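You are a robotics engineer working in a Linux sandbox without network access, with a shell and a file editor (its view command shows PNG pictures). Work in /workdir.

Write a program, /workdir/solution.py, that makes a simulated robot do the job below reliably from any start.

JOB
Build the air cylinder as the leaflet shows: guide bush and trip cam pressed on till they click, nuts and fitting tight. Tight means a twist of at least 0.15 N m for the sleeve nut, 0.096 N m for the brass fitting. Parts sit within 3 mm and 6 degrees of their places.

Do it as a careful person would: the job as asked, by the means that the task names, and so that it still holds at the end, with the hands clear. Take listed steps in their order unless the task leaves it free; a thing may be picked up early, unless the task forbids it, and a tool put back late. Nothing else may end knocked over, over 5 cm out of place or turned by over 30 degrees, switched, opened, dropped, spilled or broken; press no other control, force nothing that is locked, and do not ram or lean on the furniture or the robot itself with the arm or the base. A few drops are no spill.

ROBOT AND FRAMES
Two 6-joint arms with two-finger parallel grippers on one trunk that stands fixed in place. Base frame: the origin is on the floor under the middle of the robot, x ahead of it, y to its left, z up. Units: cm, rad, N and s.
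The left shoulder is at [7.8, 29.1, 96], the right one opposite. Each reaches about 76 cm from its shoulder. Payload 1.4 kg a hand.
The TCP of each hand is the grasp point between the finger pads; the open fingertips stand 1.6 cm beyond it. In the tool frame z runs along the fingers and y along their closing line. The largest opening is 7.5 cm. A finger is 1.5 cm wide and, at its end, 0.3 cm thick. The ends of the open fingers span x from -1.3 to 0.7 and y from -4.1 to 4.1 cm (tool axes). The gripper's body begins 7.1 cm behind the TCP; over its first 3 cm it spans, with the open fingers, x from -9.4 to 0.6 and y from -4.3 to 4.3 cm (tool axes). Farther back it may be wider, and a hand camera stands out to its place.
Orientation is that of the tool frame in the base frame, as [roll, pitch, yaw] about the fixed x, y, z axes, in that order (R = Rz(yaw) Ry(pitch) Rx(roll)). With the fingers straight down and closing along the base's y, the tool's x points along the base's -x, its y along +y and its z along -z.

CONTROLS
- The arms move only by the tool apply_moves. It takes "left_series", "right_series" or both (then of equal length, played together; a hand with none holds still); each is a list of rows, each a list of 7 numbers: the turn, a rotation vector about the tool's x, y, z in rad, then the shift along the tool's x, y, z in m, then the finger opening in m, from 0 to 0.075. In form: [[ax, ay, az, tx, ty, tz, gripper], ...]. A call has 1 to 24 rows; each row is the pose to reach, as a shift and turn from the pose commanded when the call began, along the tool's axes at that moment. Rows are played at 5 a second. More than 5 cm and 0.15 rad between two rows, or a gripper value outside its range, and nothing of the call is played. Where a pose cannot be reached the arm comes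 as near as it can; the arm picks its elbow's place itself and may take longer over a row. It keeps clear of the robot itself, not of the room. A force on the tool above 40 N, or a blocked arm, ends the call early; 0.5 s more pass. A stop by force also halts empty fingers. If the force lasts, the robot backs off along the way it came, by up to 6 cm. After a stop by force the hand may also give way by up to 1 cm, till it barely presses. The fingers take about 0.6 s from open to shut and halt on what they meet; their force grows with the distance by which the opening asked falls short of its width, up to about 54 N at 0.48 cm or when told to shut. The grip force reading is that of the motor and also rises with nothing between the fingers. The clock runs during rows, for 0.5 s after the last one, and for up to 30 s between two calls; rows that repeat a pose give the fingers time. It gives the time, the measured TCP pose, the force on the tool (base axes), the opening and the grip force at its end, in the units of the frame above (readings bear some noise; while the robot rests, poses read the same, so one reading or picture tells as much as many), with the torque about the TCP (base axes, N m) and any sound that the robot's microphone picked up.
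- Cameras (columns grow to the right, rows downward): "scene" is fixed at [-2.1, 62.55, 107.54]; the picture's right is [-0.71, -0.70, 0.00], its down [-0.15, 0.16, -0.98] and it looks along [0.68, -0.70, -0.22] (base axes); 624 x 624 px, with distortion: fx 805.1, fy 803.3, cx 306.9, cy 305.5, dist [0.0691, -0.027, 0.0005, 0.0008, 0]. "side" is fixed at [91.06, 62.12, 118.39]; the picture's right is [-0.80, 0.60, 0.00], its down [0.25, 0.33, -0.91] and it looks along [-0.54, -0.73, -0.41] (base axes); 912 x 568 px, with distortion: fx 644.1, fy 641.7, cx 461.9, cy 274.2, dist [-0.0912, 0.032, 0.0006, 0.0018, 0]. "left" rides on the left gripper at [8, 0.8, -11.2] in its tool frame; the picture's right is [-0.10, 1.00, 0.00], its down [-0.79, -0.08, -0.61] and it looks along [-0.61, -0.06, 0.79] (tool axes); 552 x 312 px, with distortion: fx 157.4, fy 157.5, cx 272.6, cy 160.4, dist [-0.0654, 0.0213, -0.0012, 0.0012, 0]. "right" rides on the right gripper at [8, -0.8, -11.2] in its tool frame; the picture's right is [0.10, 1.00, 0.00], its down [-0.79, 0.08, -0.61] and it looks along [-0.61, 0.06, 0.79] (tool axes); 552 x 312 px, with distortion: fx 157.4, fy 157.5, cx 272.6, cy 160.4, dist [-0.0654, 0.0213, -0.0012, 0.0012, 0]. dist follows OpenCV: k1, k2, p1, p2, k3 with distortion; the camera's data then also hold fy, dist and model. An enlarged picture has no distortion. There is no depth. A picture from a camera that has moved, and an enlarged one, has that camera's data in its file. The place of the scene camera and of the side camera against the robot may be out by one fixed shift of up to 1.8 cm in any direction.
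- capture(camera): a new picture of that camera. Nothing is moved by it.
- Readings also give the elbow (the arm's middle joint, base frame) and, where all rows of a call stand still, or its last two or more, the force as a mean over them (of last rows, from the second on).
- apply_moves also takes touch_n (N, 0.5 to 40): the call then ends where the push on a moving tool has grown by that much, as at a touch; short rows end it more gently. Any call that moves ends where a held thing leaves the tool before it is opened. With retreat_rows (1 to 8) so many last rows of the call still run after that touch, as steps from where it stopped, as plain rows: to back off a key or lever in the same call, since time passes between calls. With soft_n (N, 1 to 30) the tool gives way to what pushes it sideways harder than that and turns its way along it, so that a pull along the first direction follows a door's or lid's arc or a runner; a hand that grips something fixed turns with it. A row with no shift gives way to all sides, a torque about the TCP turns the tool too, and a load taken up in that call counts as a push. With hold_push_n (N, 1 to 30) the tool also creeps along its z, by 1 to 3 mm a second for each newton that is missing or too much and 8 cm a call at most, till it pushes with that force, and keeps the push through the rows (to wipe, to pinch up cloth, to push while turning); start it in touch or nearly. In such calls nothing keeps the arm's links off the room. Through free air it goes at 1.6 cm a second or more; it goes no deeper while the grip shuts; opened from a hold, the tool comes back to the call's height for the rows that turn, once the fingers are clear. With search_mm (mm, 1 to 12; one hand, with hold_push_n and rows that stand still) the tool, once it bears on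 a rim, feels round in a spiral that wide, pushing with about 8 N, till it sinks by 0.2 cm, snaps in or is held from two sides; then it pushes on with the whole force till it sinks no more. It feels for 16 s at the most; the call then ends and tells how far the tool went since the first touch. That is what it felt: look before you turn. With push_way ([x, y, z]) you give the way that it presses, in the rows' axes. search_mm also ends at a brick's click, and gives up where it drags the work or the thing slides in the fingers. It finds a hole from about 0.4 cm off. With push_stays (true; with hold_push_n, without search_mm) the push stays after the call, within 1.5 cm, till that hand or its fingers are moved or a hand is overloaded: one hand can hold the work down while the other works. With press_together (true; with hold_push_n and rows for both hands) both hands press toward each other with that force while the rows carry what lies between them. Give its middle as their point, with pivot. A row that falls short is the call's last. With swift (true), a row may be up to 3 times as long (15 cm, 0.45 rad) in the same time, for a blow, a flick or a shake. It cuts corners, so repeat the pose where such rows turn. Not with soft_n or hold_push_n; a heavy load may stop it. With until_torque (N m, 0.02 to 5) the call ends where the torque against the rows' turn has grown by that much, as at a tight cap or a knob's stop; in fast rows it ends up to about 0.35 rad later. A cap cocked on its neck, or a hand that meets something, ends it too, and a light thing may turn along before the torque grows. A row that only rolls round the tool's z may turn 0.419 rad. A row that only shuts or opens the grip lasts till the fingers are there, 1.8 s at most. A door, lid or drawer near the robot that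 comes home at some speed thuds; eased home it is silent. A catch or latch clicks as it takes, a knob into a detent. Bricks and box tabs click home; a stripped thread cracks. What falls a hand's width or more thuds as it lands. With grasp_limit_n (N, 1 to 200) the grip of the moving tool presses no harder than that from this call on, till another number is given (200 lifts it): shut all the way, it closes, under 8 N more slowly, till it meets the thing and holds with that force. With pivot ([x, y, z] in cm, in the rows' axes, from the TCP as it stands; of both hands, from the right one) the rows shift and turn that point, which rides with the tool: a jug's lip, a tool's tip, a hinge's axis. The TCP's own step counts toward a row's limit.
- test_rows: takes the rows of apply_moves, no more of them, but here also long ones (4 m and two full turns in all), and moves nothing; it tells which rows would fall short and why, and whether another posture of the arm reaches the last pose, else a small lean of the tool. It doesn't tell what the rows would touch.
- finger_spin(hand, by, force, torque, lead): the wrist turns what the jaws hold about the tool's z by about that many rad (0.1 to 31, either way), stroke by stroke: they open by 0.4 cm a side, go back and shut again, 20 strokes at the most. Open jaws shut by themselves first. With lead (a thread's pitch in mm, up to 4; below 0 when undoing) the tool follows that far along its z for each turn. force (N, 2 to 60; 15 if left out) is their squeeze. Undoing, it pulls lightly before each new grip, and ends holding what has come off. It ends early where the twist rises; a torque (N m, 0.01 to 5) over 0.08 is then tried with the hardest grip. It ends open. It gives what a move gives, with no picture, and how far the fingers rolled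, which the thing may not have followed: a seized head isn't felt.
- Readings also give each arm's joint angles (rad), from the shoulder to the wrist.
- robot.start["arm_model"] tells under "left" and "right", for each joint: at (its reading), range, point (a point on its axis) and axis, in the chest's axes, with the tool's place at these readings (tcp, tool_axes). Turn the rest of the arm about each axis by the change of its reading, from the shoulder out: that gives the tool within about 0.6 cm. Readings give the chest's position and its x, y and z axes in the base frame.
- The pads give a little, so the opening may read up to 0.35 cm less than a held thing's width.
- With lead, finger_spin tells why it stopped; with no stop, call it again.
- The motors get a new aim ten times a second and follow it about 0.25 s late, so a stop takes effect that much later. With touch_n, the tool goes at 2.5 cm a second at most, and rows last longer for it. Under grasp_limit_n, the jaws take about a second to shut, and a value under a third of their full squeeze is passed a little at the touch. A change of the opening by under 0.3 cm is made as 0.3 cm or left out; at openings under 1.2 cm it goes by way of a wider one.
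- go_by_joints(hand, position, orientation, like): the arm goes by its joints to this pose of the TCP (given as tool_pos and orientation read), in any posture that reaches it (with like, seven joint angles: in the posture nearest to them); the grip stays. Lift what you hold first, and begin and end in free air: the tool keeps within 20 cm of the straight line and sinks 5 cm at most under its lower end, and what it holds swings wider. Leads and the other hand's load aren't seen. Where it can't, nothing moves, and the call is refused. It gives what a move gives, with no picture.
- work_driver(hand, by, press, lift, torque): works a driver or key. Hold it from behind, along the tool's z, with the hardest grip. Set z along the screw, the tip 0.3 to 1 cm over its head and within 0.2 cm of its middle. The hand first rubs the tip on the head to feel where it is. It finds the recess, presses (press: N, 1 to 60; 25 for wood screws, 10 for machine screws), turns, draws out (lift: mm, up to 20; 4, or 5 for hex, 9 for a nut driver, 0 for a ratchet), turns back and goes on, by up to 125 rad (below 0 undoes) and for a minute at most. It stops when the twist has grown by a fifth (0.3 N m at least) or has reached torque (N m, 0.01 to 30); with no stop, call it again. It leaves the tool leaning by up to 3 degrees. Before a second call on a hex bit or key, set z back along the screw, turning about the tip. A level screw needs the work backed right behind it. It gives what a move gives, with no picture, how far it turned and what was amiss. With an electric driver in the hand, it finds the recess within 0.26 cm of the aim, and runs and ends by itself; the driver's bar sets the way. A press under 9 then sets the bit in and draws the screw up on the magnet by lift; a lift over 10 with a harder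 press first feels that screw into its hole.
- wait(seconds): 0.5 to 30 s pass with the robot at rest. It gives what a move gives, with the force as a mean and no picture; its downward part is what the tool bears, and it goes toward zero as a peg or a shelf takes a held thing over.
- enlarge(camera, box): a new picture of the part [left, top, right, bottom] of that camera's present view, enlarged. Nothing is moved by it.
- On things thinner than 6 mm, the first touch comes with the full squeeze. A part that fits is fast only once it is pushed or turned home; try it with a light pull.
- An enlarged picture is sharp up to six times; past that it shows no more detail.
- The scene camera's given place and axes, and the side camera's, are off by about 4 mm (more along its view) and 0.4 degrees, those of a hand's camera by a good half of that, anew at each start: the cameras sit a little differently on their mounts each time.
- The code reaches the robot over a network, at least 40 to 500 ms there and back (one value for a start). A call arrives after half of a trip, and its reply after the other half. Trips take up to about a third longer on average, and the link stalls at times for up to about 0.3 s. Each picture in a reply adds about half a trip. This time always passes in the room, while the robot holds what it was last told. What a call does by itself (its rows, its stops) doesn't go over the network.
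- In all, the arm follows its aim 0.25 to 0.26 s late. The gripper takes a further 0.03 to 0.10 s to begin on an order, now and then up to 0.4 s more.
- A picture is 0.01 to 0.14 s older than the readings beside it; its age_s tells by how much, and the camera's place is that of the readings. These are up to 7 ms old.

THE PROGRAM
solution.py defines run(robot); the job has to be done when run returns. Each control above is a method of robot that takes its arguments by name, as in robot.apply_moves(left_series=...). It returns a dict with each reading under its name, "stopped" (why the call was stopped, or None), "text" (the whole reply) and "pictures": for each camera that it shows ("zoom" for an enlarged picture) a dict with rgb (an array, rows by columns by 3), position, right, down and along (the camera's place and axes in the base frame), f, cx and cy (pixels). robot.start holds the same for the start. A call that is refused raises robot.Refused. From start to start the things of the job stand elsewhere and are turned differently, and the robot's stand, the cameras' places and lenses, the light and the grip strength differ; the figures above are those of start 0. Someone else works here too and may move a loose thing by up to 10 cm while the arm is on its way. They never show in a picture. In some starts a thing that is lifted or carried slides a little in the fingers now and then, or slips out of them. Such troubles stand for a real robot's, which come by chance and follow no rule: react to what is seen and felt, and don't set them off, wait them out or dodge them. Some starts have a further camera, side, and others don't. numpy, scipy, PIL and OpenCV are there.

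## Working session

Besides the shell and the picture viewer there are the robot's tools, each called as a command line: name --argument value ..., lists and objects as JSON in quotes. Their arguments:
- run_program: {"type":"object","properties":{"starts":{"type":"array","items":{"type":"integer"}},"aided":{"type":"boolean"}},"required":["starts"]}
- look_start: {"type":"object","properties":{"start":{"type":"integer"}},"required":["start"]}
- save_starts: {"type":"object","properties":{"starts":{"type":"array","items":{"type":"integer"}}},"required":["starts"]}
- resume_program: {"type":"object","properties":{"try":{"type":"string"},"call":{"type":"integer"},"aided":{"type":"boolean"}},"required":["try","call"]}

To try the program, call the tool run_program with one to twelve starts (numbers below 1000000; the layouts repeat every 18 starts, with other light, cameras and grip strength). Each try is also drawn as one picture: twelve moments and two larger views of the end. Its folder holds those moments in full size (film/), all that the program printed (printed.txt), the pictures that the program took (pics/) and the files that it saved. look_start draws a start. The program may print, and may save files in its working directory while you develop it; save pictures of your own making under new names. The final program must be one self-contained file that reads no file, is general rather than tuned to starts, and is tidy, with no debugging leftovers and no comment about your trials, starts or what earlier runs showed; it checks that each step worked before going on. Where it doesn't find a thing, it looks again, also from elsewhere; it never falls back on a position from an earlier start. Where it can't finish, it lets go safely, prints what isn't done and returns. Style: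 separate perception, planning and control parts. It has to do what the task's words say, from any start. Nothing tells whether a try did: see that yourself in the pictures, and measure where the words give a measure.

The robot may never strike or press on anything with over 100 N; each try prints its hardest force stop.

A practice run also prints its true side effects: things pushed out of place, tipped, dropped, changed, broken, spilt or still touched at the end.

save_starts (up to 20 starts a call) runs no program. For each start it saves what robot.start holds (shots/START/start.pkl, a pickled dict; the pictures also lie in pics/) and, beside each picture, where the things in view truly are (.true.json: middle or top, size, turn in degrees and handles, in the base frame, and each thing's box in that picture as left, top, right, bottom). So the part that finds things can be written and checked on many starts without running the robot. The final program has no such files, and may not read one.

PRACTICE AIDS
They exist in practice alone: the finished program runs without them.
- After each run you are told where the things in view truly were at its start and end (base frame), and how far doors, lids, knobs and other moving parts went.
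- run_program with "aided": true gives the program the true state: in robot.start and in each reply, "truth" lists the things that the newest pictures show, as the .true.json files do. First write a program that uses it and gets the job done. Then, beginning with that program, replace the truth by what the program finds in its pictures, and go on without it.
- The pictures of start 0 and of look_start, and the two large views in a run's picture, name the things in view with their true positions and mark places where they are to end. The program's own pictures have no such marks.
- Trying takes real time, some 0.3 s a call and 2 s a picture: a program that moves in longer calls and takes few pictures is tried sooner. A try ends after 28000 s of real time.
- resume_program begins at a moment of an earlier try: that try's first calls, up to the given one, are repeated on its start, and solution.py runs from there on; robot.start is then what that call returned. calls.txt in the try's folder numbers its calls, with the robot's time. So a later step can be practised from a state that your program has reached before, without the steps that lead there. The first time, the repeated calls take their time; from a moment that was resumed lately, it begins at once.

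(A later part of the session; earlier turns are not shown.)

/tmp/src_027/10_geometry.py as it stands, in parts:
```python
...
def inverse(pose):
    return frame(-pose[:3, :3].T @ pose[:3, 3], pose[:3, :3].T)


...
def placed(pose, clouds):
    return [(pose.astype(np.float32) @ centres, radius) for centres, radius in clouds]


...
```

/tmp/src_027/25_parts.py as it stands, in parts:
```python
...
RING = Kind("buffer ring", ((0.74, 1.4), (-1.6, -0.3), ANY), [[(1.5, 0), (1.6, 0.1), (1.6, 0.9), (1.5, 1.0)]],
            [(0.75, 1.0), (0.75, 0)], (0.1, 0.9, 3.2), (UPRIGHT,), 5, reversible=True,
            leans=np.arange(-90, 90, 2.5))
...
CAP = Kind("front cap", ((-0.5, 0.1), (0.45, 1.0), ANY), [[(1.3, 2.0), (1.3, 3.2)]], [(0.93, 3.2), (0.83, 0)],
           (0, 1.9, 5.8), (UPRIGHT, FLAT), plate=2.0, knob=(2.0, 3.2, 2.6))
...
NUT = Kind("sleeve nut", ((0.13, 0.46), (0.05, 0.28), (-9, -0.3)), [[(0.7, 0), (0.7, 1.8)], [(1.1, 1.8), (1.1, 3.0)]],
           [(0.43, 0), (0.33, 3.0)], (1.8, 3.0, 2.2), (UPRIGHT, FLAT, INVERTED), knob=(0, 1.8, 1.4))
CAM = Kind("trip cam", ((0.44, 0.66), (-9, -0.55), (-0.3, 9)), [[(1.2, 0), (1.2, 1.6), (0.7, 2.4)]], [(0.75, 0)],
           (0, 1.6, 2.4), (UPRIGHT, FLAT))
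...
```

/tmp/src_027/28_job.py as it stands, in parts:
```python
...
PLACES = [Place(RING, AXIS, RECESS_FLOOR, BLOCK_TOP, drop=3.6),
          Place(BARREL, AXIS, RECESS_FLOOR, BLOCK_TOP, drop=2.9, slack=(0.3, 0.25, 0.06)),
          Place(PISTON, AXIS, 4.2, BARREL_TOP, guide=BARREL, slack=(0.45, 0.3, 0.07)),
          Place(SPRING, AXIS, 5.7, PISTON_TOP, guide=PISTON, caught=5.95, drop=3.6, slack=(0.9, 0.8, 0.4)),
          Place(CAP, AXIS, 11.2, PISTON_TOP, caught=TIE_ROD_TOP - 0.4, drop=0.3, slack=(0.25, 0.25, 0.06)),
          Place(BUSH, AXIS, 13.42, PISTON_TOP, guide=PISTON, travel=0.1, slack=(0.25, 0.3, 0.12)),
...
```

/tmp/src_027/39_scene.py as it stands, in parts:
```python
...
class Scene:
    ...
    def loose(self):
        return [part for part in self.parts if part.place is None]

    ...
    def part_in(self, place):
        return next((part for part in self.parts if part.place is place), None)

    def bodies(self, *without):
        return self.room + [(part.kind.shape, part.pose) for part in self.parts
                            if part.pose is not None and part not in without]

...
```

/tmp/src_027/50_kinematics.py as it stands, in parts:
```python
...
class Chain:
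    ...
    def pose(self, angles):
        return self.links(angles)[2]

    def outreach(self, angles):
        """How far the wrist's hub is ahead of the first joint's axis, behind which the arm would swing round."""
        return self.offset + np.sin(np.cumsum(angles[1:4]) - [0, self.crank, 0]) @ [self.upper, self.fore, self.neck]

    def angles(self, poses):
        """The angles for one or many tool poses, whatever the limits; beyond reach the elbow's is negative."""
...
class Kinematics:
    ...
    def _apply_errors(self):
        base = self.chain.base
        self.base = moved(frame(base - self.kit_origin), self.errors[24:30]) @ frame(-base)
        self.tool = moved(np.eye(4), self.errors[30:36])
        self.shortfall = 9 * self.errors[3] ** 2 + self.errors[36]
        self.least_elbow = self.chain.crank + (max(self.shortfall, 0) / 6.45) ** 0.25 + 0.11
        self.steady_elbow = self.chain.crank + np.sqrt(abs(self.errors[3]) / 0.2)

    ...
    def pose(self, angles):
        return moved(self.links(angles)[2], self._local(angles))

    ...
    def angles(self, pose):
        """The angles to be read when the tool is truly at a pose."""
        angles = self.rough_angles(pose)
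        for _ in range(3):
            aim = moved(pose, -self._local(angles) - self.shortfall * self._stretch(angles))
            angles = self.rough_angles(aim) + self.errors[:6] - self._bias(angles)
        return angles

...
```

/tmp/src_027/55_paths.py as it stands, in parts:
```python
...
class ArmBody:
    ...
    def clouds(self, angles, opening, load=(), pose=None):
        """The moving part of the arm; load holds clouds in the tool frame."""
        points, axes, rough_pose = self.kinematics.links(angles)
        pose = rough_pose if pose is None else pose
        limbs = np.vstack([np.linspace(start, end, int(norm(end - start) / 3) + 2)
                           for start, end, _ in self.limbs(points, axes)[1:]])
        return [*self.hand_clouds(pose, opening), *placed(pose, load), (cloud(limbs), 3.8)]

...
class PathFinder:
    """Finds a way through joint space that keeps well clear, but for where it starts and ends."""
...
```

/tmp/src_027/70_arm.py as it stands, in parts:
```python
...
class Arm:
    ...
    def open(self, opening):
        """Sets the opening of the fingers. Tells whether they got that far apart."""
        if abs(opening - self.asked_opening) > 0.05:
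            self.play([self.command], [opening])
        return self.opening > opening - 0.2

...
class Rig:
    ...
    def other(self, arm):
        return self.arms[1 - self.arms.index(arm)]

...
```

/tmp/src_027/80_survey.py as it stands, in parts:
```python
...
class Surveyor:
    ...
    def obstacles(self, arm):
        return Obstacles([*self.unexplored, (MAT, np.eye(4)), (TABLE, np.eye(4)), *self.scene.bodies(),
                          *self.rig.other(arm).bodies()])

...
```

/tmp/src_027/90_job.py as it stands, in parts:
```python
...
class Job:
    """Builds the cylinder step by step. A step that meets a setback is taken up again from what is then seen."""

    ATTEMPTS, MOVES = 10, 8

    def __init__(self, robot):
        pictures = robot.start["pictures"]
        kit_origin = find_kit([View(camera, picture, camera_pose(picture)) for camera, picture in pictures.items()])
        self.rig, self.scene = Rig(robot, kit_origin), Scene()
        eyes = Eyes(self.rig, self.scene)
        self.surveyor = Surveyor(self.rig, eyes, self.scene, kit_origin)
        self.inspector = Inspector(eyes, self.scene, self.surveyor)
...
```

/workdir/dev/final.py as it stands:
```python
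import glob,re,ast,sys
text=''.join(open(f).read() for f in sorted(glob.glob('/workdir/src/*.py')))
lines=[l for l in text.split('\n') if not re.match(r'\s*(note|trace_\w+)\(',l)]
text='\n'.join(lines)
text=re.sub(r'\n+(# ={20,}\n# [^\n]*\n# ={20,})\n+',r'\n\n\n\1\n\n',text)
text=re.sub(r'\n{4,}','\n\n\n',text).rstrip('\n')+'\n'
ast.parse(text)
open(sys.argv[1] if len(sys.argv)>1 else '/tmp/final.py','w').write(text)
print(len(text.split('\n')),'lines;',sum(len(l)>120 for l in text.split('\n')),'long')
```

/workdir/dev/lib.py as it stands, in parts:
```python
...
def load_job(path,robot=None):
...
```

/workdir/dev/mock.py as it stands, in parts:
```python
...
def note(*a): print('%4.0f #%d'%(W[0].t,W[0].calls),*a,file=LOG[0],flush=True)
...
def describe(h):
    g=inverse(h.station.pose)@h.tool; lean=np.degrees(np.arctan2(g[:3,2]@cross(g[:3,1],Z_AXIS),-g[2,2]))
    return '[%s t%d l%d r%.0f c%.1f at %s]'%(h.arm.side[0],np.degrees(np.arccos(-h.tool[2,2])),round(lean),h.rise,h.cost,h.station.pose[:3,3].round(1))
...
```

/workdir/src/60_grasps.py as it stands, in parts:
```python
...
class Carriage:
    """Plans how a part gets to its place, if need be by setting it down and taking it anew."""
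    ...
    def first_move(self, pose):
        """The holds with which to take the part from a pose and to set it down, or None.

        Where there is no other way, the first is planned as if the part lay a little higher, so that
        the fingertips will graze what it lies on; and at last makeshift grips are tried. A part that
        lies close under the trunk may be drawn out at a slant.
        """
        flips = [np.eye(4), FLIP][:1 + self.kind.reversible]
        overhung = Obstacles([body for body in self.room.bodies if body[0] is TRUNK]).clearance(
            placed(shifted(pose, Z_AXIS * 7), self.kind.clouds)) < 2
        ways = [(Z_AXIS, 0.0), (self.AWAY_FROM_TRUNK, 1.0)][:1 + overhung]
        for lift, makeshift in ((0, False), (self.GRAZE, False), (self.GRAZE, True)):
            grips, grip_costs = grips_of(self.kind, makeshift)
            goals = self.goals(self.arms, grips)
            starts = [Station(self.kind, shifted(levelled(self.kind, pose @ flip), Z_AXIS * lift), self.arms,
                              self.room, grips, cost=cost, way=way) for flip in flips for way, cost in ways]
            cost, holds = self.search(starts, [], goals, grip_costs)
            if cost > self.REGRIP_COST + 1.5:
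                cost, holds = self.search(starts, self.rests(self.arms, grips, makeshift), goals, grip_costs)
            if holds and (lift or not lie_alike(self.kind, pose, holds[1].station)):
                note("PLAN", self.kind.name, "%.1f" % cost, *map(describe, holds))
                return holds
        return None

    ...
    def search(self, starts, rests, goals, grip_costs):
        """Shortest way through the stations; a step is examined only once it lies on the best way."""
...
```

```bash
cd /workdir && export OMP_NUM_THREADS=1 OPENBLAS_NUM_THREADS=1; sed -i 's/ATTEMPTS, MOVES = 10, 8/ATTEMPTS, MOVES = 14, 8/' src/90_job.py; (timeout 330 python3 dev/mock.py 0 1 > /tmp/m1.out 2>&1 &) ; cat > /tmp/pl.py <<'E'
exec(open('/workdir/dev/lib.py').read())
import re
src=open('/workdir/dev/note.py').read(); exec(re.search(r'def describe.*?(?=\ndef )',src,re.S).group(0))
def check(job,part,place):
    sc=job.scene; t=time.time(); H=Carriage(place,job.rig.arms,sc.bodies(part)).first_move(part.pose)
    if not H: print('NONE',flush=True); return
    s,g=H; arm=s.arm; other=job.rig.other(arm); other.angles=job.surveyor.parking[other]; t1=time.time()-t
    def path(a,b,opening,load,obst):
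        def clearance(angles): return min(obst.clearance(arm.body.clouds(angles,opening,load),5.0,-1.0),arm.chain.outreach(angles)-1)
        pf=PathFinder(clearance,arm.chain.low+.06,arm.chain.high-.06,a,b); c=pf.path(); return (None if c is None else len(c)),pf.end_gaps.round(2),pf.caution
    a=path(job.surveyor.parking[arm],arm.kinematics.angles(s.top),s.opening,[],job.surveyor.obstacles(arm))
    p=part.pose; part.pose=None
    b=path(arm.kinematics.angles(s.top),arm.kinematics.angles(g.top),s.width,placed(inverse(s.tool)@s.station.pose,part.kind.clouds),job.surveyor.obstacles(arm)); part.pose=p
    print('   way',s.station.way,'in',a,'out',b,'%.0fs'%t1,flush=True)
for st,kind in (('1_56',RING),('5_259',CAP),('24_1199',CAM),('13_753',NUT)):
    job=load_job(f'/workdir/runs/026_start91/state_{st}.pkl')[0]; sc=job.scene
    part=min((p for p in sc.loose() if p.kind is kind),key=lambda p:p.pose[0,3]); place=next(p for p in PLACES if p.kind is kind and not sc.part_in(p))
    check(job,part,place)
rng=np.random.default_rng(5)
for i in range(4):
    for a in job.rig.arms:
        k=a.kinematics; k.errors[:24]=rng.normal(size=24)*k.SPREADS[:24]*0.7; k.local_error=np.zeros(6); k._apply_errors()
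    check(job,part,place)
E
timeout 300 python3 /tmp/pl.py; cat /tmp/m1.out | cut -c1-600; grep PLAN /tmp/mock/1.txt | grep "at \[-2[01]" | cut -c1-200
```

```text
PLAN buffer ring 2.5 [r t17 l-47 r2 c0.0 at [-20.3  17.9   0.4]] [r t47 l-47 r12 c2.1 at [0.  0.  4.6]]
   way [0. 0. 1.] in (2, array([5. , 1.7]), 1.0) out (3, array([1.69, 2.07]), 1.0) 21s
PLAN front cap 4.7 [l t18 l-30 r4 c1.1 at [-20.4  26.    1.4]] [l t29 l-30 r2 c0.0 at [ 3.5 18.   1.6]]
   way [0.6 0.  1. ] in (3, array([5.  , 1.99]), 1.0) out (3, array([1.42, 1.99]), 1.0) 16s
PLAN trip cam 4.2 [r t8 l-30 r16 c1.5 at [-21.4  -9.2   0.7]] [r t29 l-30 r2 c1.9 at [ 0.   0.  16.9]]
   way [0. 0. 1.] in (2, array([5.  , 4.93]), 1.0) out (3, array([3.75, 1.6 ]), 1.0) 18s
PLAN sleeve nut 5.6 [l t15 l-178 r4 c1.2 at [-21.3   2.5   0.2]] [l t0 l180 r4 c0.1 at [ 2.  24.   1.1]]
   way [0.6 0.  1. ] in (3, array([5. , 1.5]), 1.0) out (3, array([1.5 , 3.99]), 1.0) 13s
PLAN sleeve nut 5.6 [l t15 l-178 r4 c1.2 at [-21.3   2.5   0.2]] [l t0 l180 r4 c0.1 at [ 2.  24.   1.1]]
   way [0.6 0.  1. ] in (3, array([5. , 1.5]), 1.0) out (3, array([1.5 , 3.98]), 1.0) 12s
PLAN sleeve nut 6.9 [r t15 l-178 r2 c2.5 at [-21.3   2.5   0.2]] [r t0 l-180 r4 c0.1 at [-14.5 -22.5   1.1]]
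   way [0.6 0.  1. ] in (3, array([5.  , 1.27]), 1.0) out (3, array([1.66, 3.82]), 1.0) 8s
PLAN sleeve nut 5.6 [r t15 l-178 r16 c1.2 at [-21.3   2.5   0.2]] [r t0 l-180 r4 c0.1 at [-14.5 -22.5   1.1]]
   way [0. 0. 1.] in (2, array([5. , 4.2]), 1.0) out (2, array([3.73, 3.82]), 1.0) 8s
PLAN sleeve nut 5.6 [l t15 l-178 r4 c1.2 at [-21.3   2.5   0.2]] [l t0 l180 r4 c0.1 at [ 2.  24.   1.1]]
   way [0.6 0.  1. ] in (3, array([5.  , 1.49]), 1.0) out (3, array([1.49, 3.98]), 1.0) 10s
  42 #56 PLAN buffer ring 2.5 [r t17 l-47 r2 c0.0 at [-20.3  17.9   0.4]] [r t47 l-47 r12 c2.1 at [0.  0.  4.6]]
 235 #275 PLAN front cap 4.5 [l t18 l-30 r4 c1.1 at [-20.4  26.    1.4]] [l t29 l-30 r2 c0.0 at [ 3.5 18.   1.6]]
```

```bash
cd /workdir && sed -i 's/(self.AWAY_FROM_TRUNK, 1.0)/(self.AWAY_FROM_TRUNK, 1.5)/' src/60_grasps.py && for i in $(seq 1 50); do [ -s /tmp/m1.out ] && break; sleep 4; done; cut -c1-600 /tmp/m1.out; grep PLAN /tmp/mock/1.txt | grep "at \[-2[01]" | cut -c1-200; python3 dev/final.py /workdir/solution.py && cp solution.py /tmp/final_028.py && diff /tmp/final_027.py /tmp/final_028.py
```

```text
1 280s sim 1690s calls 1246 surveys 1 ok [] hits {} ['lodged', 'lodged'] 
    The cylinder is built. 
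  42 #56 PLAN buffer ring 2.5 [r t17 l-47 r2 c0.0 at [-20.3  17.9   0.4]] [r t47 l-47 r12 c2.1 at [0.  0.  4.6]]
 235 #275 PLAN front cap 4.5 [l t18 l-30 r4 c1.1 at [-20.4  26.    1.4]] [l t29 l-30 r2 c0.0 at [ 3.5 18.   1.6]]
 842 #703 PLAN sleeve nut 5.6 [l t15 l-173 r4 c1.2 at [-21.3   2.5   0.2]] [l t0 l180 r4 c0.1 at [ 2.  24.   1.1]]
1445 #1078 PLAN trip cam 4.1 [r t8 l-30 r16 c1.5 at [-21.4  -9.2   0.7]] [r t29 l-30 r2 c1.8 at [ 0.   0.  16.9]]
3027 lines; 0 long
1593c1593
< PAD_POINTS = ((-0.05, 0, 1.15), (-0.35, 0, 0.7))
---
> PAD_POINTS, PAD_EDGE = ((-0.05, 0, 1.15), (-0.35, 0, 0.7)), (0.35, 0, 1.15)
1619c1619
<     The makeshift ones take a part by its knob, or else askew.
---
>     The makeshift ones take a part by its knob, askew, with the pads' edge, or at a spin between the usual ones.
1624c1624,1625
<         grips += [(frame(-axes @ pad, axes), 1.0) for axes in ends for pad in PAD_POINTS]
---
>         pads = [(pad, 1.0) for pad in PAD_POINTS] + [(PAD_EDGE, 1.8)] * makeshift
>         grips += [(frame(-axes @ pad, axes), cost) for axes in ends for pad, cost in pads]
1625a1627
>         between = [(frame(axes=rotation(Z_AXIS * kind.SPINS[1] / 2)) @ pose, cost + 0.5) for pose, cost in grips]
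1627c1629
<                    cost + 2 + 5 * abs(skew)) for pose, cost in grips for skew in (-0.4, -0.2, 0.2, 0.4)]
---
>                    cost + 2 + 5 * abs(skew)) for pose, cost in grips for skew in (-0.4, -0.2, 0.2, 0.4)] + between
1654c1656
<     goes, and how far it rises straight up from there."""
---
>     goes, and how far it rises from there along the station's way."""
1663c1665
<         return shifted(self.tool, Z_AXIS * self.rise)
---
>         return shifted(self.tool, self.station.way * self.rise)
1685c1687
<     place is the Place that the pose leads to, if any.
---
>     place is the Place that the pose leads to, if any, and way the shift of a leaving hand for each cm that it rises.
1690,1691c1692,1693
<     def __init__(self, kind, pose, arms, room, grips, least_rise=2.5, cost=0.0, place=None):
<         self.kind, self.pose, self.arms, self.room = kind, pose, arms, room
---
>     def __init__(self, kind, pose, arms, room, grips, least_rise=2.5, cost=0.0, place=None, way=Z_AXIS):
>         self.kind, self.pose, self.arms, self.room, self.way = kind, pose, arms, room, way
1707c1709
<             leeway = np.min([arm.kinematics.leeway(arm.kinematics.rough_angles(frame(Z_AXIS * rise) @ tools))
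---
>             leeway = np.min([arm.kinematics.leeway(arm.kinematics.rough_angles(frame(way * rise) @ tools))
1733c1735
<             if way and all(arm.body.clears_trunk(shifted(tool, Z_AXIS * way[0] * share), opening)
---
>             if way and all(arm.body.clears_trunk(shifted(tool, self.way * way[0] * share), opening)
1736c1738
<                 eye = (shifted(tool, Z_AXIS * rise) @ arm.mount)[:3, 3]
---
>                 eye = (shifted(tool, self.way * rise) @ arm.mount)[:3, 3]
1745c1747
<             load = placed(shifted(self.pose, Z_AXIS * rise), self.kind.clouds)
---
>             load = placed(shifted(self.pose, self.way * rise), self.kind.clouds)
1753c1755
<             pose = shifted(tool, Z_AXIS * rise)
---
>             pose = shifted(tool, self.way * rise)
1795c1797
<     REGRIP_COST, GRAZE = 3.0, 0.25
---
>     REGRIP_COST, GRAZE, AWAY_FROM_TRUNK = 3.0, 0.25, Z_AXIS + 0.6 * X_AXIS
1839c1841,1842
<         the fingertips will graze what it lies on; and at last makeshift grips are tried.
---
>         the fingertips will graze what it lies on; and at last makeshift grips are tried. A part that
>         lies close under the trunk may be drawn out at a slant.
1841a1845,1847
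>         overhung = Obstacles([body for body in self.room.bodies if body[0] is TRUNK]).clearance(
>             placed(shifted(pose, Z_AXIS * 7), self.kind.clouds)) < 2
>         ways = [(Z_AXIS, 0.0), (self.AWAY_FROM_TRUNK, 1.5)][:1 + overhung]
1846c1852
<                               self.room, grips) for flip in flips]
---
>                               self.room, grips, cost=cost, way=way) for flip in flips for way, cost in ways]
2530,2531c2536,2537
<             way_up = hold.top[:3, 3] - arm.pose[:3, 3]
<             if way_up[2] > 0.3 and norm(way_up[:2]) < 3:
---
>             way_up = hold.station.way * (hold.top - arm.pose)[2, 3]
>             if way_up[2] > 0.3 and norm((hold.top - arm.pose)[:3, 3] - way_up) < 3:
2534c2540
<                 arm.glide(shifted(arm.pose, Z_AXIS * way_up[2]), step=0.9)
---
>                 arm.glide(shifted(arm.pose, way_up), step=0.9)
2555c2561
<             arm.glide(shifted(tool, Z_AXIS * hold.rise))
---
>             arm.glide(shifted(tool, hold.station.way * hold.rise))
2887c2893
<     ATTEMPTS, MOVES = 10, 8
---
>     ATTEMPTS, MOVES = 14, 8
```

run_program --starts '[145,163,181,199,130,133]'

```text
start 145: the program ran to its end; ended at 2701 s after 1243 calls; force stops 0; side effects: none; picture: runs/028_start145/film.png
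truly, at the start (base frame, cm): buffer ring middle [18.8, 13.9, 75.2], turned 26.0 degrees; cylinder barrel middle [37.5, 10.8, 79.0], turned -34.0 degrees; rodded piston middle [47.6, -10.3, 81.0], turned -28.0 degrees; return spring middle [51.4, 3.3, 77.8], turned 124.0 degrees; front cap middle [18.7, 22.0, 76.2], turned -102.0 degrees; nylon washer middle [26.6, 3.8, 75.9], turned -90.0 degrees; nylon washer middle [26.6, -1.4, 75.9], turned -90.0 degrees; nylon washer middle [26.6, -6.6, 75.9], turned -90.0 degrees; nylon washer middle [26.6, -11.8, 75.9], turned -90.0 degrees; guide bush middle [46.6, 21.0, 75.7], turned -66.0 degrees; sleeve nut middle [17.8, -1.6, 75.1], turned 99.0 degrees; sleeve nut middle [37.5, -18.1, 75.9], turned 34.0 degrees; sleeve nut middle [27.0, -17.6, 75.9], turned 97.0 degrees; sleeve nut middle [47.9, -28.7, 75.9], turned 121.0 degrees; trip cam middle [17.7, -13.2, 75.5], turned -163.0 degrees; brass fitting middle [47.8, -17.2, 75.7], turned 59.0 degrees
truly, at the end (base frame, cm): buffer ring middle [39.3, -3.9, 78.5], turned 158.0 degrees; cylinder barrel middle [39.2, -3.9, 82.2], turned -6.0 degrees; rodded piston middle [39.2, -3.9, 85.2], turned -119.0 degrees; return spring middle [39.2, -3.9, 83.4], turned 129.0 degrees; front cap middle [39.2, -3.8, 87.6], turned -90.0 degrees; nylon washer middle [37.0, -1.6, 88.2], turned -31.0 degrees; nylon washer middle [41.4, -1.7, 88.2], turned -149.0 degrees; nylon washer middle [41.5, -6.0, 88.2], turned 103.0 degrees; nylon washer middle [36.9, -6.2, 88.2], turned -136.0 degrees; guide bush middle [39.2, -3.8, 89.2], turned 101.0 degrees; sleeve nut middle [37.0, -1.7, 89.9], turned 124.0 degrees; sleeve nut middle [41.4, -1.7, 89.9], turned 61.0 degrees; sleeve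 nut middle [41.4, -6.1, 89.9], turned -98.0 degrees; sleeve nut middle [37.0, -6.1, 89.9], turned 120.0 degrees; trip cam middle [39.2, -3.9, 91.6], turned 125.0 degrees; brass fitting middle [39.2, -10.3, 79.0], turned -135.0 degrees
The cylinder is built.

start 163: the program ran to its end; ended at 2364 s after 1418 calls; force stops 0; side effects: none; picture: runs/028_start163/film.png
truly, at the start (base frame, cm): buffer ring middle [18.8, 13.9, 75.2], turned 26.0 degrees; cylinder barrel middle [37.5, 10.8, 79.0], turned -34.0 degrees; rodded piston middle [47.6, -10.3, 81.0], turned -28.0 degrees; return spring middle [51.4, 3.3, 77.8], turned 124.0 degrees; front cap middle [18.7, 22.0, 76.2], turned -102.0 degrees; nylon washer middle [26.6, 3.8, 75.9], turned -90.0 degrees; nylon washer middle [26.6, -1.4, 75.9], turned -90.0 degrees; nylon washer middle [26.6, -6.6, 75.9], turned -90.0 degrees; nylon washer middle [26.6, -11.8, 75.9], turned -90.0 degrees; guide bush middle [46.6, 21.0, 75.7], turned -66.0 degrees; sleeve nut middle [17.8, -1.6, 75.1], turned 99.0 degrees; sleeve nut middle [37.5, -18.1, 75.9], turned 34.0 degrees; sleeve nut middle [27.0, -17.6, 75.9], turned 97.0 degrees; sleeve nut middle [47.9, -28.7, 75.9], turned 121.0 degrees; trip cam middle [17.7, -13.2, 75.5], turned -163.0 degrees; brass fitting middle [47.8, -17.2, 75.7], turned 59.0 degrees
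truly, at the end (base frame, cm): buffer ring middle [39.0, -4.0, 78.5], turned 156.0 degrees; cylinder barrel middle [39.1, -4.0, 82.2], turned 47.0 degrees; rodded piston middle [39.0, -3.9, 85.2], turned -119.0 degrees; return spring middle [39.0, -4.0, 83.4], turned -151.0 degrees; front cap middle [39.0, -4.0, 87.6], turned -90.0 degrees; nylon washer middle [36.8, -1.8, 88.2], turned -30.0 degrees; nylon washer middle [41.3, -1.8, 88.2], turned -149.0 degrees; nylon washer middle [41.2, -6.2, 88.2], turned 104.0 degrees; nylon washer middle [36.8, -6.2, 88.2], turned -135.0 degrees; guide bush middle [39.0, -4.0, 89.2], turned 97.0 degrees; sleeve nut middle [36.9, -1.8, 89.9], turned 2.0 degrees; sleeve nut middle [41.3, -1.8, 89.9], turned 61.0 degrees; sleeve nut middle [41.3, -6.2, 89.9], turned -95.0 degrees; sleeve nut middle [36.9, -6.2, 89.9], turned -143.0 degrees; trip cam middle [39.0, -3.9, 91.6], turned 121.0 degrees; brass fitting middle [39.0, -10.4, 79.0], turned -129.0 degrees
Setback: the piston slipped out of the fingers.
Setback: the sleeve nut slipped out of the fingers.
Setback: the sleeve nut slipped out of the fingers.
The cylinder is built.

start 181: the program ran to its end; ended at 2610 s after 1439 calls; force stops 0; side effects: none; picture: runs/028_start181/film.png
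truly, at the start (base frame, cm): buffer ring middle [18.8, 13.9, 75.2], turned 26.0 degrees; cylinder barrel middle [37.5, 10.8, 79.0], turned -34.0 degrees; rodded piston middle [47.6, -10.3, 81.0], turned -28.0 degrees; return spring middle [51.4, 3.3, 77.8], turned 124.0 degrees; front cap middle [18.7, 22.0, 76.2], turned -102.0 degrees; nylon washer middle [26.6, 3.8, 75.9], turned -90.0 degrees; nylon washer middle [26.6, -1.4, 75.9], turned -90.0 degrees; nylon washer middle [26.6, -6.6, 75.9], turned -90.0 degrees; nylon washer middle [26.6, -11.8, 75.9], turned -90.0 degrees; guide bush middle [46.6, 21.0, 75.7], turned -66.0 degrees; sleeve nut middle [17.8, -1.6, 75.1], turned 99.0 degrees; sleeve nut middle [37.5, -18.1, 75.9], turned 34.0 degrees; sleeve nut middle [27.0, -17.6, 75.9], turned 97.0 degrees; sleeve nut middle [47.9, -28.7, 75.9], turned 121.0 degrees; trip cam middle [17.7, -13.2, 75.5], turned -163.0 degrees; brass fitting middle [47.8, -17.2, 75.7], turned 59.0 degrees
truly, at the end (base frame, cm): buffer ring middle [39.2, -4.0, 78.5], turned 158.0 degrees; cylinder barrel middle [39.2, -4.0, 82.2], turned 56.0 degrees; rodded piston middle [39.2, -4.0, 85.2], turned -137.0 degrees; return spring middle [39.3, -4.0, 83.4], turned 112.0 degrees; front cap middle [39.2, -4.0, 87.6], turned -90.0 degrees; nylon washer middle [37.0, -1.7, 88.2], turned -45.0 degrees; nylon washer middle [41.4, -1.8, 88.2], turned -151.0 degrees; nylon washer middle [41.4, -6.2, 88.2], turned 102.0 degrees; nylon washer middle [37.0, -6.1, 88.2], turned -136.0 degrees; guide bush middle [39.2, -4.0, 89.2], turned -122.0 degrees; sleeve nut middle [37.0, -1.8, 89.9], turned 162.0 degrees; sleeve nut middle [41.4, -1.8, 89.9], turned 72.0 degrees; sleeve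 nut middle [37.0, -6.2, 89.9], turned 120.0 degrees; sleeve nut middle [41.4, -6.2, 89.9], turned -131.0 degrees; trip cam middle [39.2, -4.0, 91.6], turned 120.0 degrees; brass fitting middle [39.2, -10.4, 79.0], turned -102.0 degrees
Setback: the fingers did not close on the guide bush.
Setback: the sleeve nut does not go in.
The cylinder is built.

start 199: the program ran to its end; ended at 2751 s after 1273 calls; force stops 0; side effects: none; picture: runs/028_start199/film.png
truly, at the start (base frame, cm): buffer ring middle [18.8, 13.9, 75.2], turned 26.0 degrees; cylinder barrel middle [37.5, 10.8, 79.0], turned -34.0 degrees; rodded piston middle [47.6, -10.3, 81.0], turned -28.0 degrees; return spring middle [51.4, 3.3, 77.8], turned 124.0 degrees; front cap middle [18.7, 22.0, 76.2], turned -102.0 degrees; nylon washer middle [26.6, 3.8, 75.9], turned -90.0 degrees; nylon washer middle [26.6, -1.4, 75.9], turned -90.0 degrees; nylon washer middle [26.6, -6.6, 75.9], turned -90.0 degrees; nylon washer middle [26.6, -11.8, 75.9], turned -90.0 degrees; guide bush middle [46.6, 21.0, 75.7], turned -66.0 degrees; sleeve nut middle [17.8, -1.6, 75.1], turned 99.0 degrees; sleeve nut middle [37.5, -18.1, 75.9], turned 34.0 degrees; sleeve nut middle [27.0, -17.6, 75.9], turned 97.0 degrees; sleeve nut middle [47.9, -28.7, 75.9], turned 121.0 degrees; trip cam middle [17.7, -13.2, 75.5], turned -163.0 degrees; brass fitting middle [47.8, -17.2, 75.7], turned 59.0 degrees
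truly, at the end (base frame, cm): buffer ring middle [39.1, -4.0, 78.5], turned 158.0 degrees; cylinder barrel middle [39.1, -4.0, 82.2], turned 11.0 degrees; rodded piston middle [39.1, -4.0, 85.2], turned -115.0 degrees; return spring middle [39.1, -3.9, 83.4], turned 161.0 degrees; front cap middle [39.1, -3.9, 87.6], turned -90.0 degrees; nylon washer middle [36.9, -1.8, 88.2], turned -32.0 degrees; nylon washer middle [41.3, -1.8, 88.2], turned -120.0 degrees; nylon washer middle [41.3, -6.1, 88.2], turned 112.0 degrees; nylon washer middle [36.8, -6.2, 88.2], turned -136.0 degrees; guide bush middle [39.1, -3.9, 89.2], turned 96.0 degrees; sleeve nut middle [36.9, -1.8, 89.9], turned 124.0 degrees; sleeve nut middle [41.3, -1.8, 89.9], turned 61.0 degrees; sleeve nut middle [41.3, -6.2, 89.9], turned -90.0 degrees; sleeve nut middle [36.9, -6.2, 89.9], turned 128.0 degrees; trip cam middle [39.1, -4.0, 91.6], turned 125.0 degrees; brass fitting middle [39.1, -10.4, 79.0], turned -130.0 degrees
The cylinder is built.

start 130: the program ran to its end; ended at 3073 s after 1387 calls; force stops 0; side effects: none; picture: runs/028_start130/film.png
truly, at the start (base frame, cm): buffer ring middle [30.0, 19.3, 75.3], turned 105.0 degrees; cylinder barrel middle [45.9, 25.5, 79.0], turned -32.0 degrees; rodded piston middle [70.8, 26.6, 75.3], turned 95.0 degrees; return spring middle [31.4, 4.1, 77.8], turned 104.0 degrees; front cap middle [33.5, 27.4, 76.4], turned -73.0 degrees; nylon washer middle [36.6, 8.8, 75.9], turned -90.0 degrees; nylon washer middle [36.6, 3.6, 75.9], turned -90.0 degrees; nylon washer middle [36.6, -1.6, 75.9], turned -90.0 degrees; nylon washer middle [36.6, -6.8, 75.9], turned -90.0 degrees; guide bush middle [52.5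, 30.6, 75.0], turned 24.0 degrees; sleeve nut middle [54.0, -15.2, 75.9], turned 97.0 degrees; sleeve nut middle [37.3, -10.5, 75.9], turned 28.0 degrees; sleeve nut middle [48.1, 17.2, 75.9], turned -26.0 degrees; sleeve nut middle [33.3, -4.3, 75.9], turned -38.0 degrees; trip cam middle [60.7, -4.4, 76.0], turned 113.0 degrees; brass fitting middle [41.6, -15.9, 75.7], turned -49.0 degrees
truly, at the end (base frame, cm): buffer ring middle [49.2, 0.9, 78.5], turned 44.0 degrees; cylinder barrel middle [49.2, 1.0, 82.2], turned -73.0 degrees; rodded piston middle [49.2, 0.9, 85.2], turned 126.0 degrees; return spring middle [49.2, 1.0, 83.4], turned 125.0 degrees; front cap middle [49.3, 0.9, 87.6], turned -90.0 degrees; nylon washer middle [47.0, 3.2, 88.2], turned -101.0 degrees; nylon washer middle [51.4, 3.1, 88.2], turned -90.0 degrees; nylon washer middle [51.5, -1.3, 88.2], turned -59.0 degrees; nylon washer middle [47.0, -1.2, 88.2], turned -136.0 degrees; guide bush middle [49.3, 0.9, 89.2], turned -71.0 degrees; sleeve nut middle [47.0, -1.3, 89.9], turned 125.0 degrees; sleeve nut middle [47.0, 3.1, 89.9], turned 20.0 degrees; sleeve nut middle [51.4, 3.1, 89.9], turned 106.0 degrees; sleeve nut middle [51.4, -1.3, 89.9], turned -148.0 degrees; trip cam middle [49.2, 0.9, 91.6], turned 91.0 degrees; brass fitting middle [49.2, -5.5, 79.0], turned -111.0 degrees
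Setback: the sleeve nut is not where it should be.
The cylinder is built.

start 133: the program ran to its end; ended at 2227 s after 1246 calls; force stops 0; side effects: none; picture: runs/028_start133/film.png
truly, at the start (base frame, cm): buffer ring middle [24.2, -16.5, 75.3], turned 103.0 degrees; cylinder barrel middle [37.2, 15.6, 79.0], turned -13.0 degrees; rodded piston middle [28.7, 23.0, 80.2], turned 29.0 degrees; return spring middle [49.2, 9.9, 77.8], turned 40.0 degrees; front cap middle [30.2, 5.5, 76.4], turned 16.0 degrees; nylon washer middle [31.6, -1.2, 75.9], turned -90.0 degrees; nylon washer middle [31.6, -6.4, 75.9], turned -90.0 degrees; nylon washer middle [31.6, -11.6, 75.9], turned -90.0 degrees; nylon washer middle [31.6, -16.8, 75.9], turned -90.0 degrees; guide bush middle [51.0, 18.5, 75.7], turned -7.0 degrees; sleeve nut middle [33.5, -30.1, 75.9], turned -86.0 degrees; sleeve nut middle [54.1, -28.1, 75.9], turned -125.0 degrees; sleeve nut middle [34.7, -22.1, 75.9], turned -69.0 degrees; sleeve nut middle [52.1, -19.0, 75.9], turned 139.0 degrees; trip cam middle [53.2, 0.9, 76.0], turned -19.0 degrees; brass fitting middle [30.7, -23.2, 75.7], turned 70.0 degrees
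truly, at the end (base frame, cm): buffer ring middle [44.1, -9.0, 78.5], turned -112.0 degrees; cylinder barrel middle [44.1, -9.0, 82.2], turned -35.0 degrees; rodded piston middle [44.1, -9.1, 85.2], turned -117.0 degrees; return spring middle [44.1, -9.1, 83.4], turned 80.0 degrees; front cap middle [44.1, -9.1, 87.6], turned 0.0 degrees; nylon washer middle [41.9, -6.7, 88.2], turned -45.0 degrees; nylon washer middle [46.3, -6.8, 88.2], turned -166.0 degrees; nylon washer middle [46.3, -11.2, 88.2], turned 168.0 degrees; nylon washer middle [41.9, -11.2, 88.2], turned -135.0 degrees; guide bush middle [44.1, -9.1, 89.2], turned -26.0 degrees; sleeve nut middle [41.9, -11.2, 89.9], turned 133.0 degrees; sleeve nut middle [41.9, -6.8, 89.9], turned 146.0 degrees; sleeve nut middle [46.3, -11.2, 89.9], turned -109.0 degrees; sleeve nut middle [46.3, -6.8, 89.9], turned 107.0 degrees; trip cam middle [44.1, -9.1, 91.6], turned 74.0 degrees; brass fitting middle [44.1, -15.4, 79.0], turned -99.0 degrees
The cylinder is built.
```

```bash
cd /workdir && cmp solution.py runs/028_start133/solution.py && echo "same as the tried file" && grep -c "note(\|trace_" solution.py; tail -qn1 runs/028_*/printed.txt
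```

```text
same as the tried file
0
The cylinder is built.
The cylinder is built.
The cylinder is built.
The cylinder is built.
The cylinder is built.
The cylinder is built.
```

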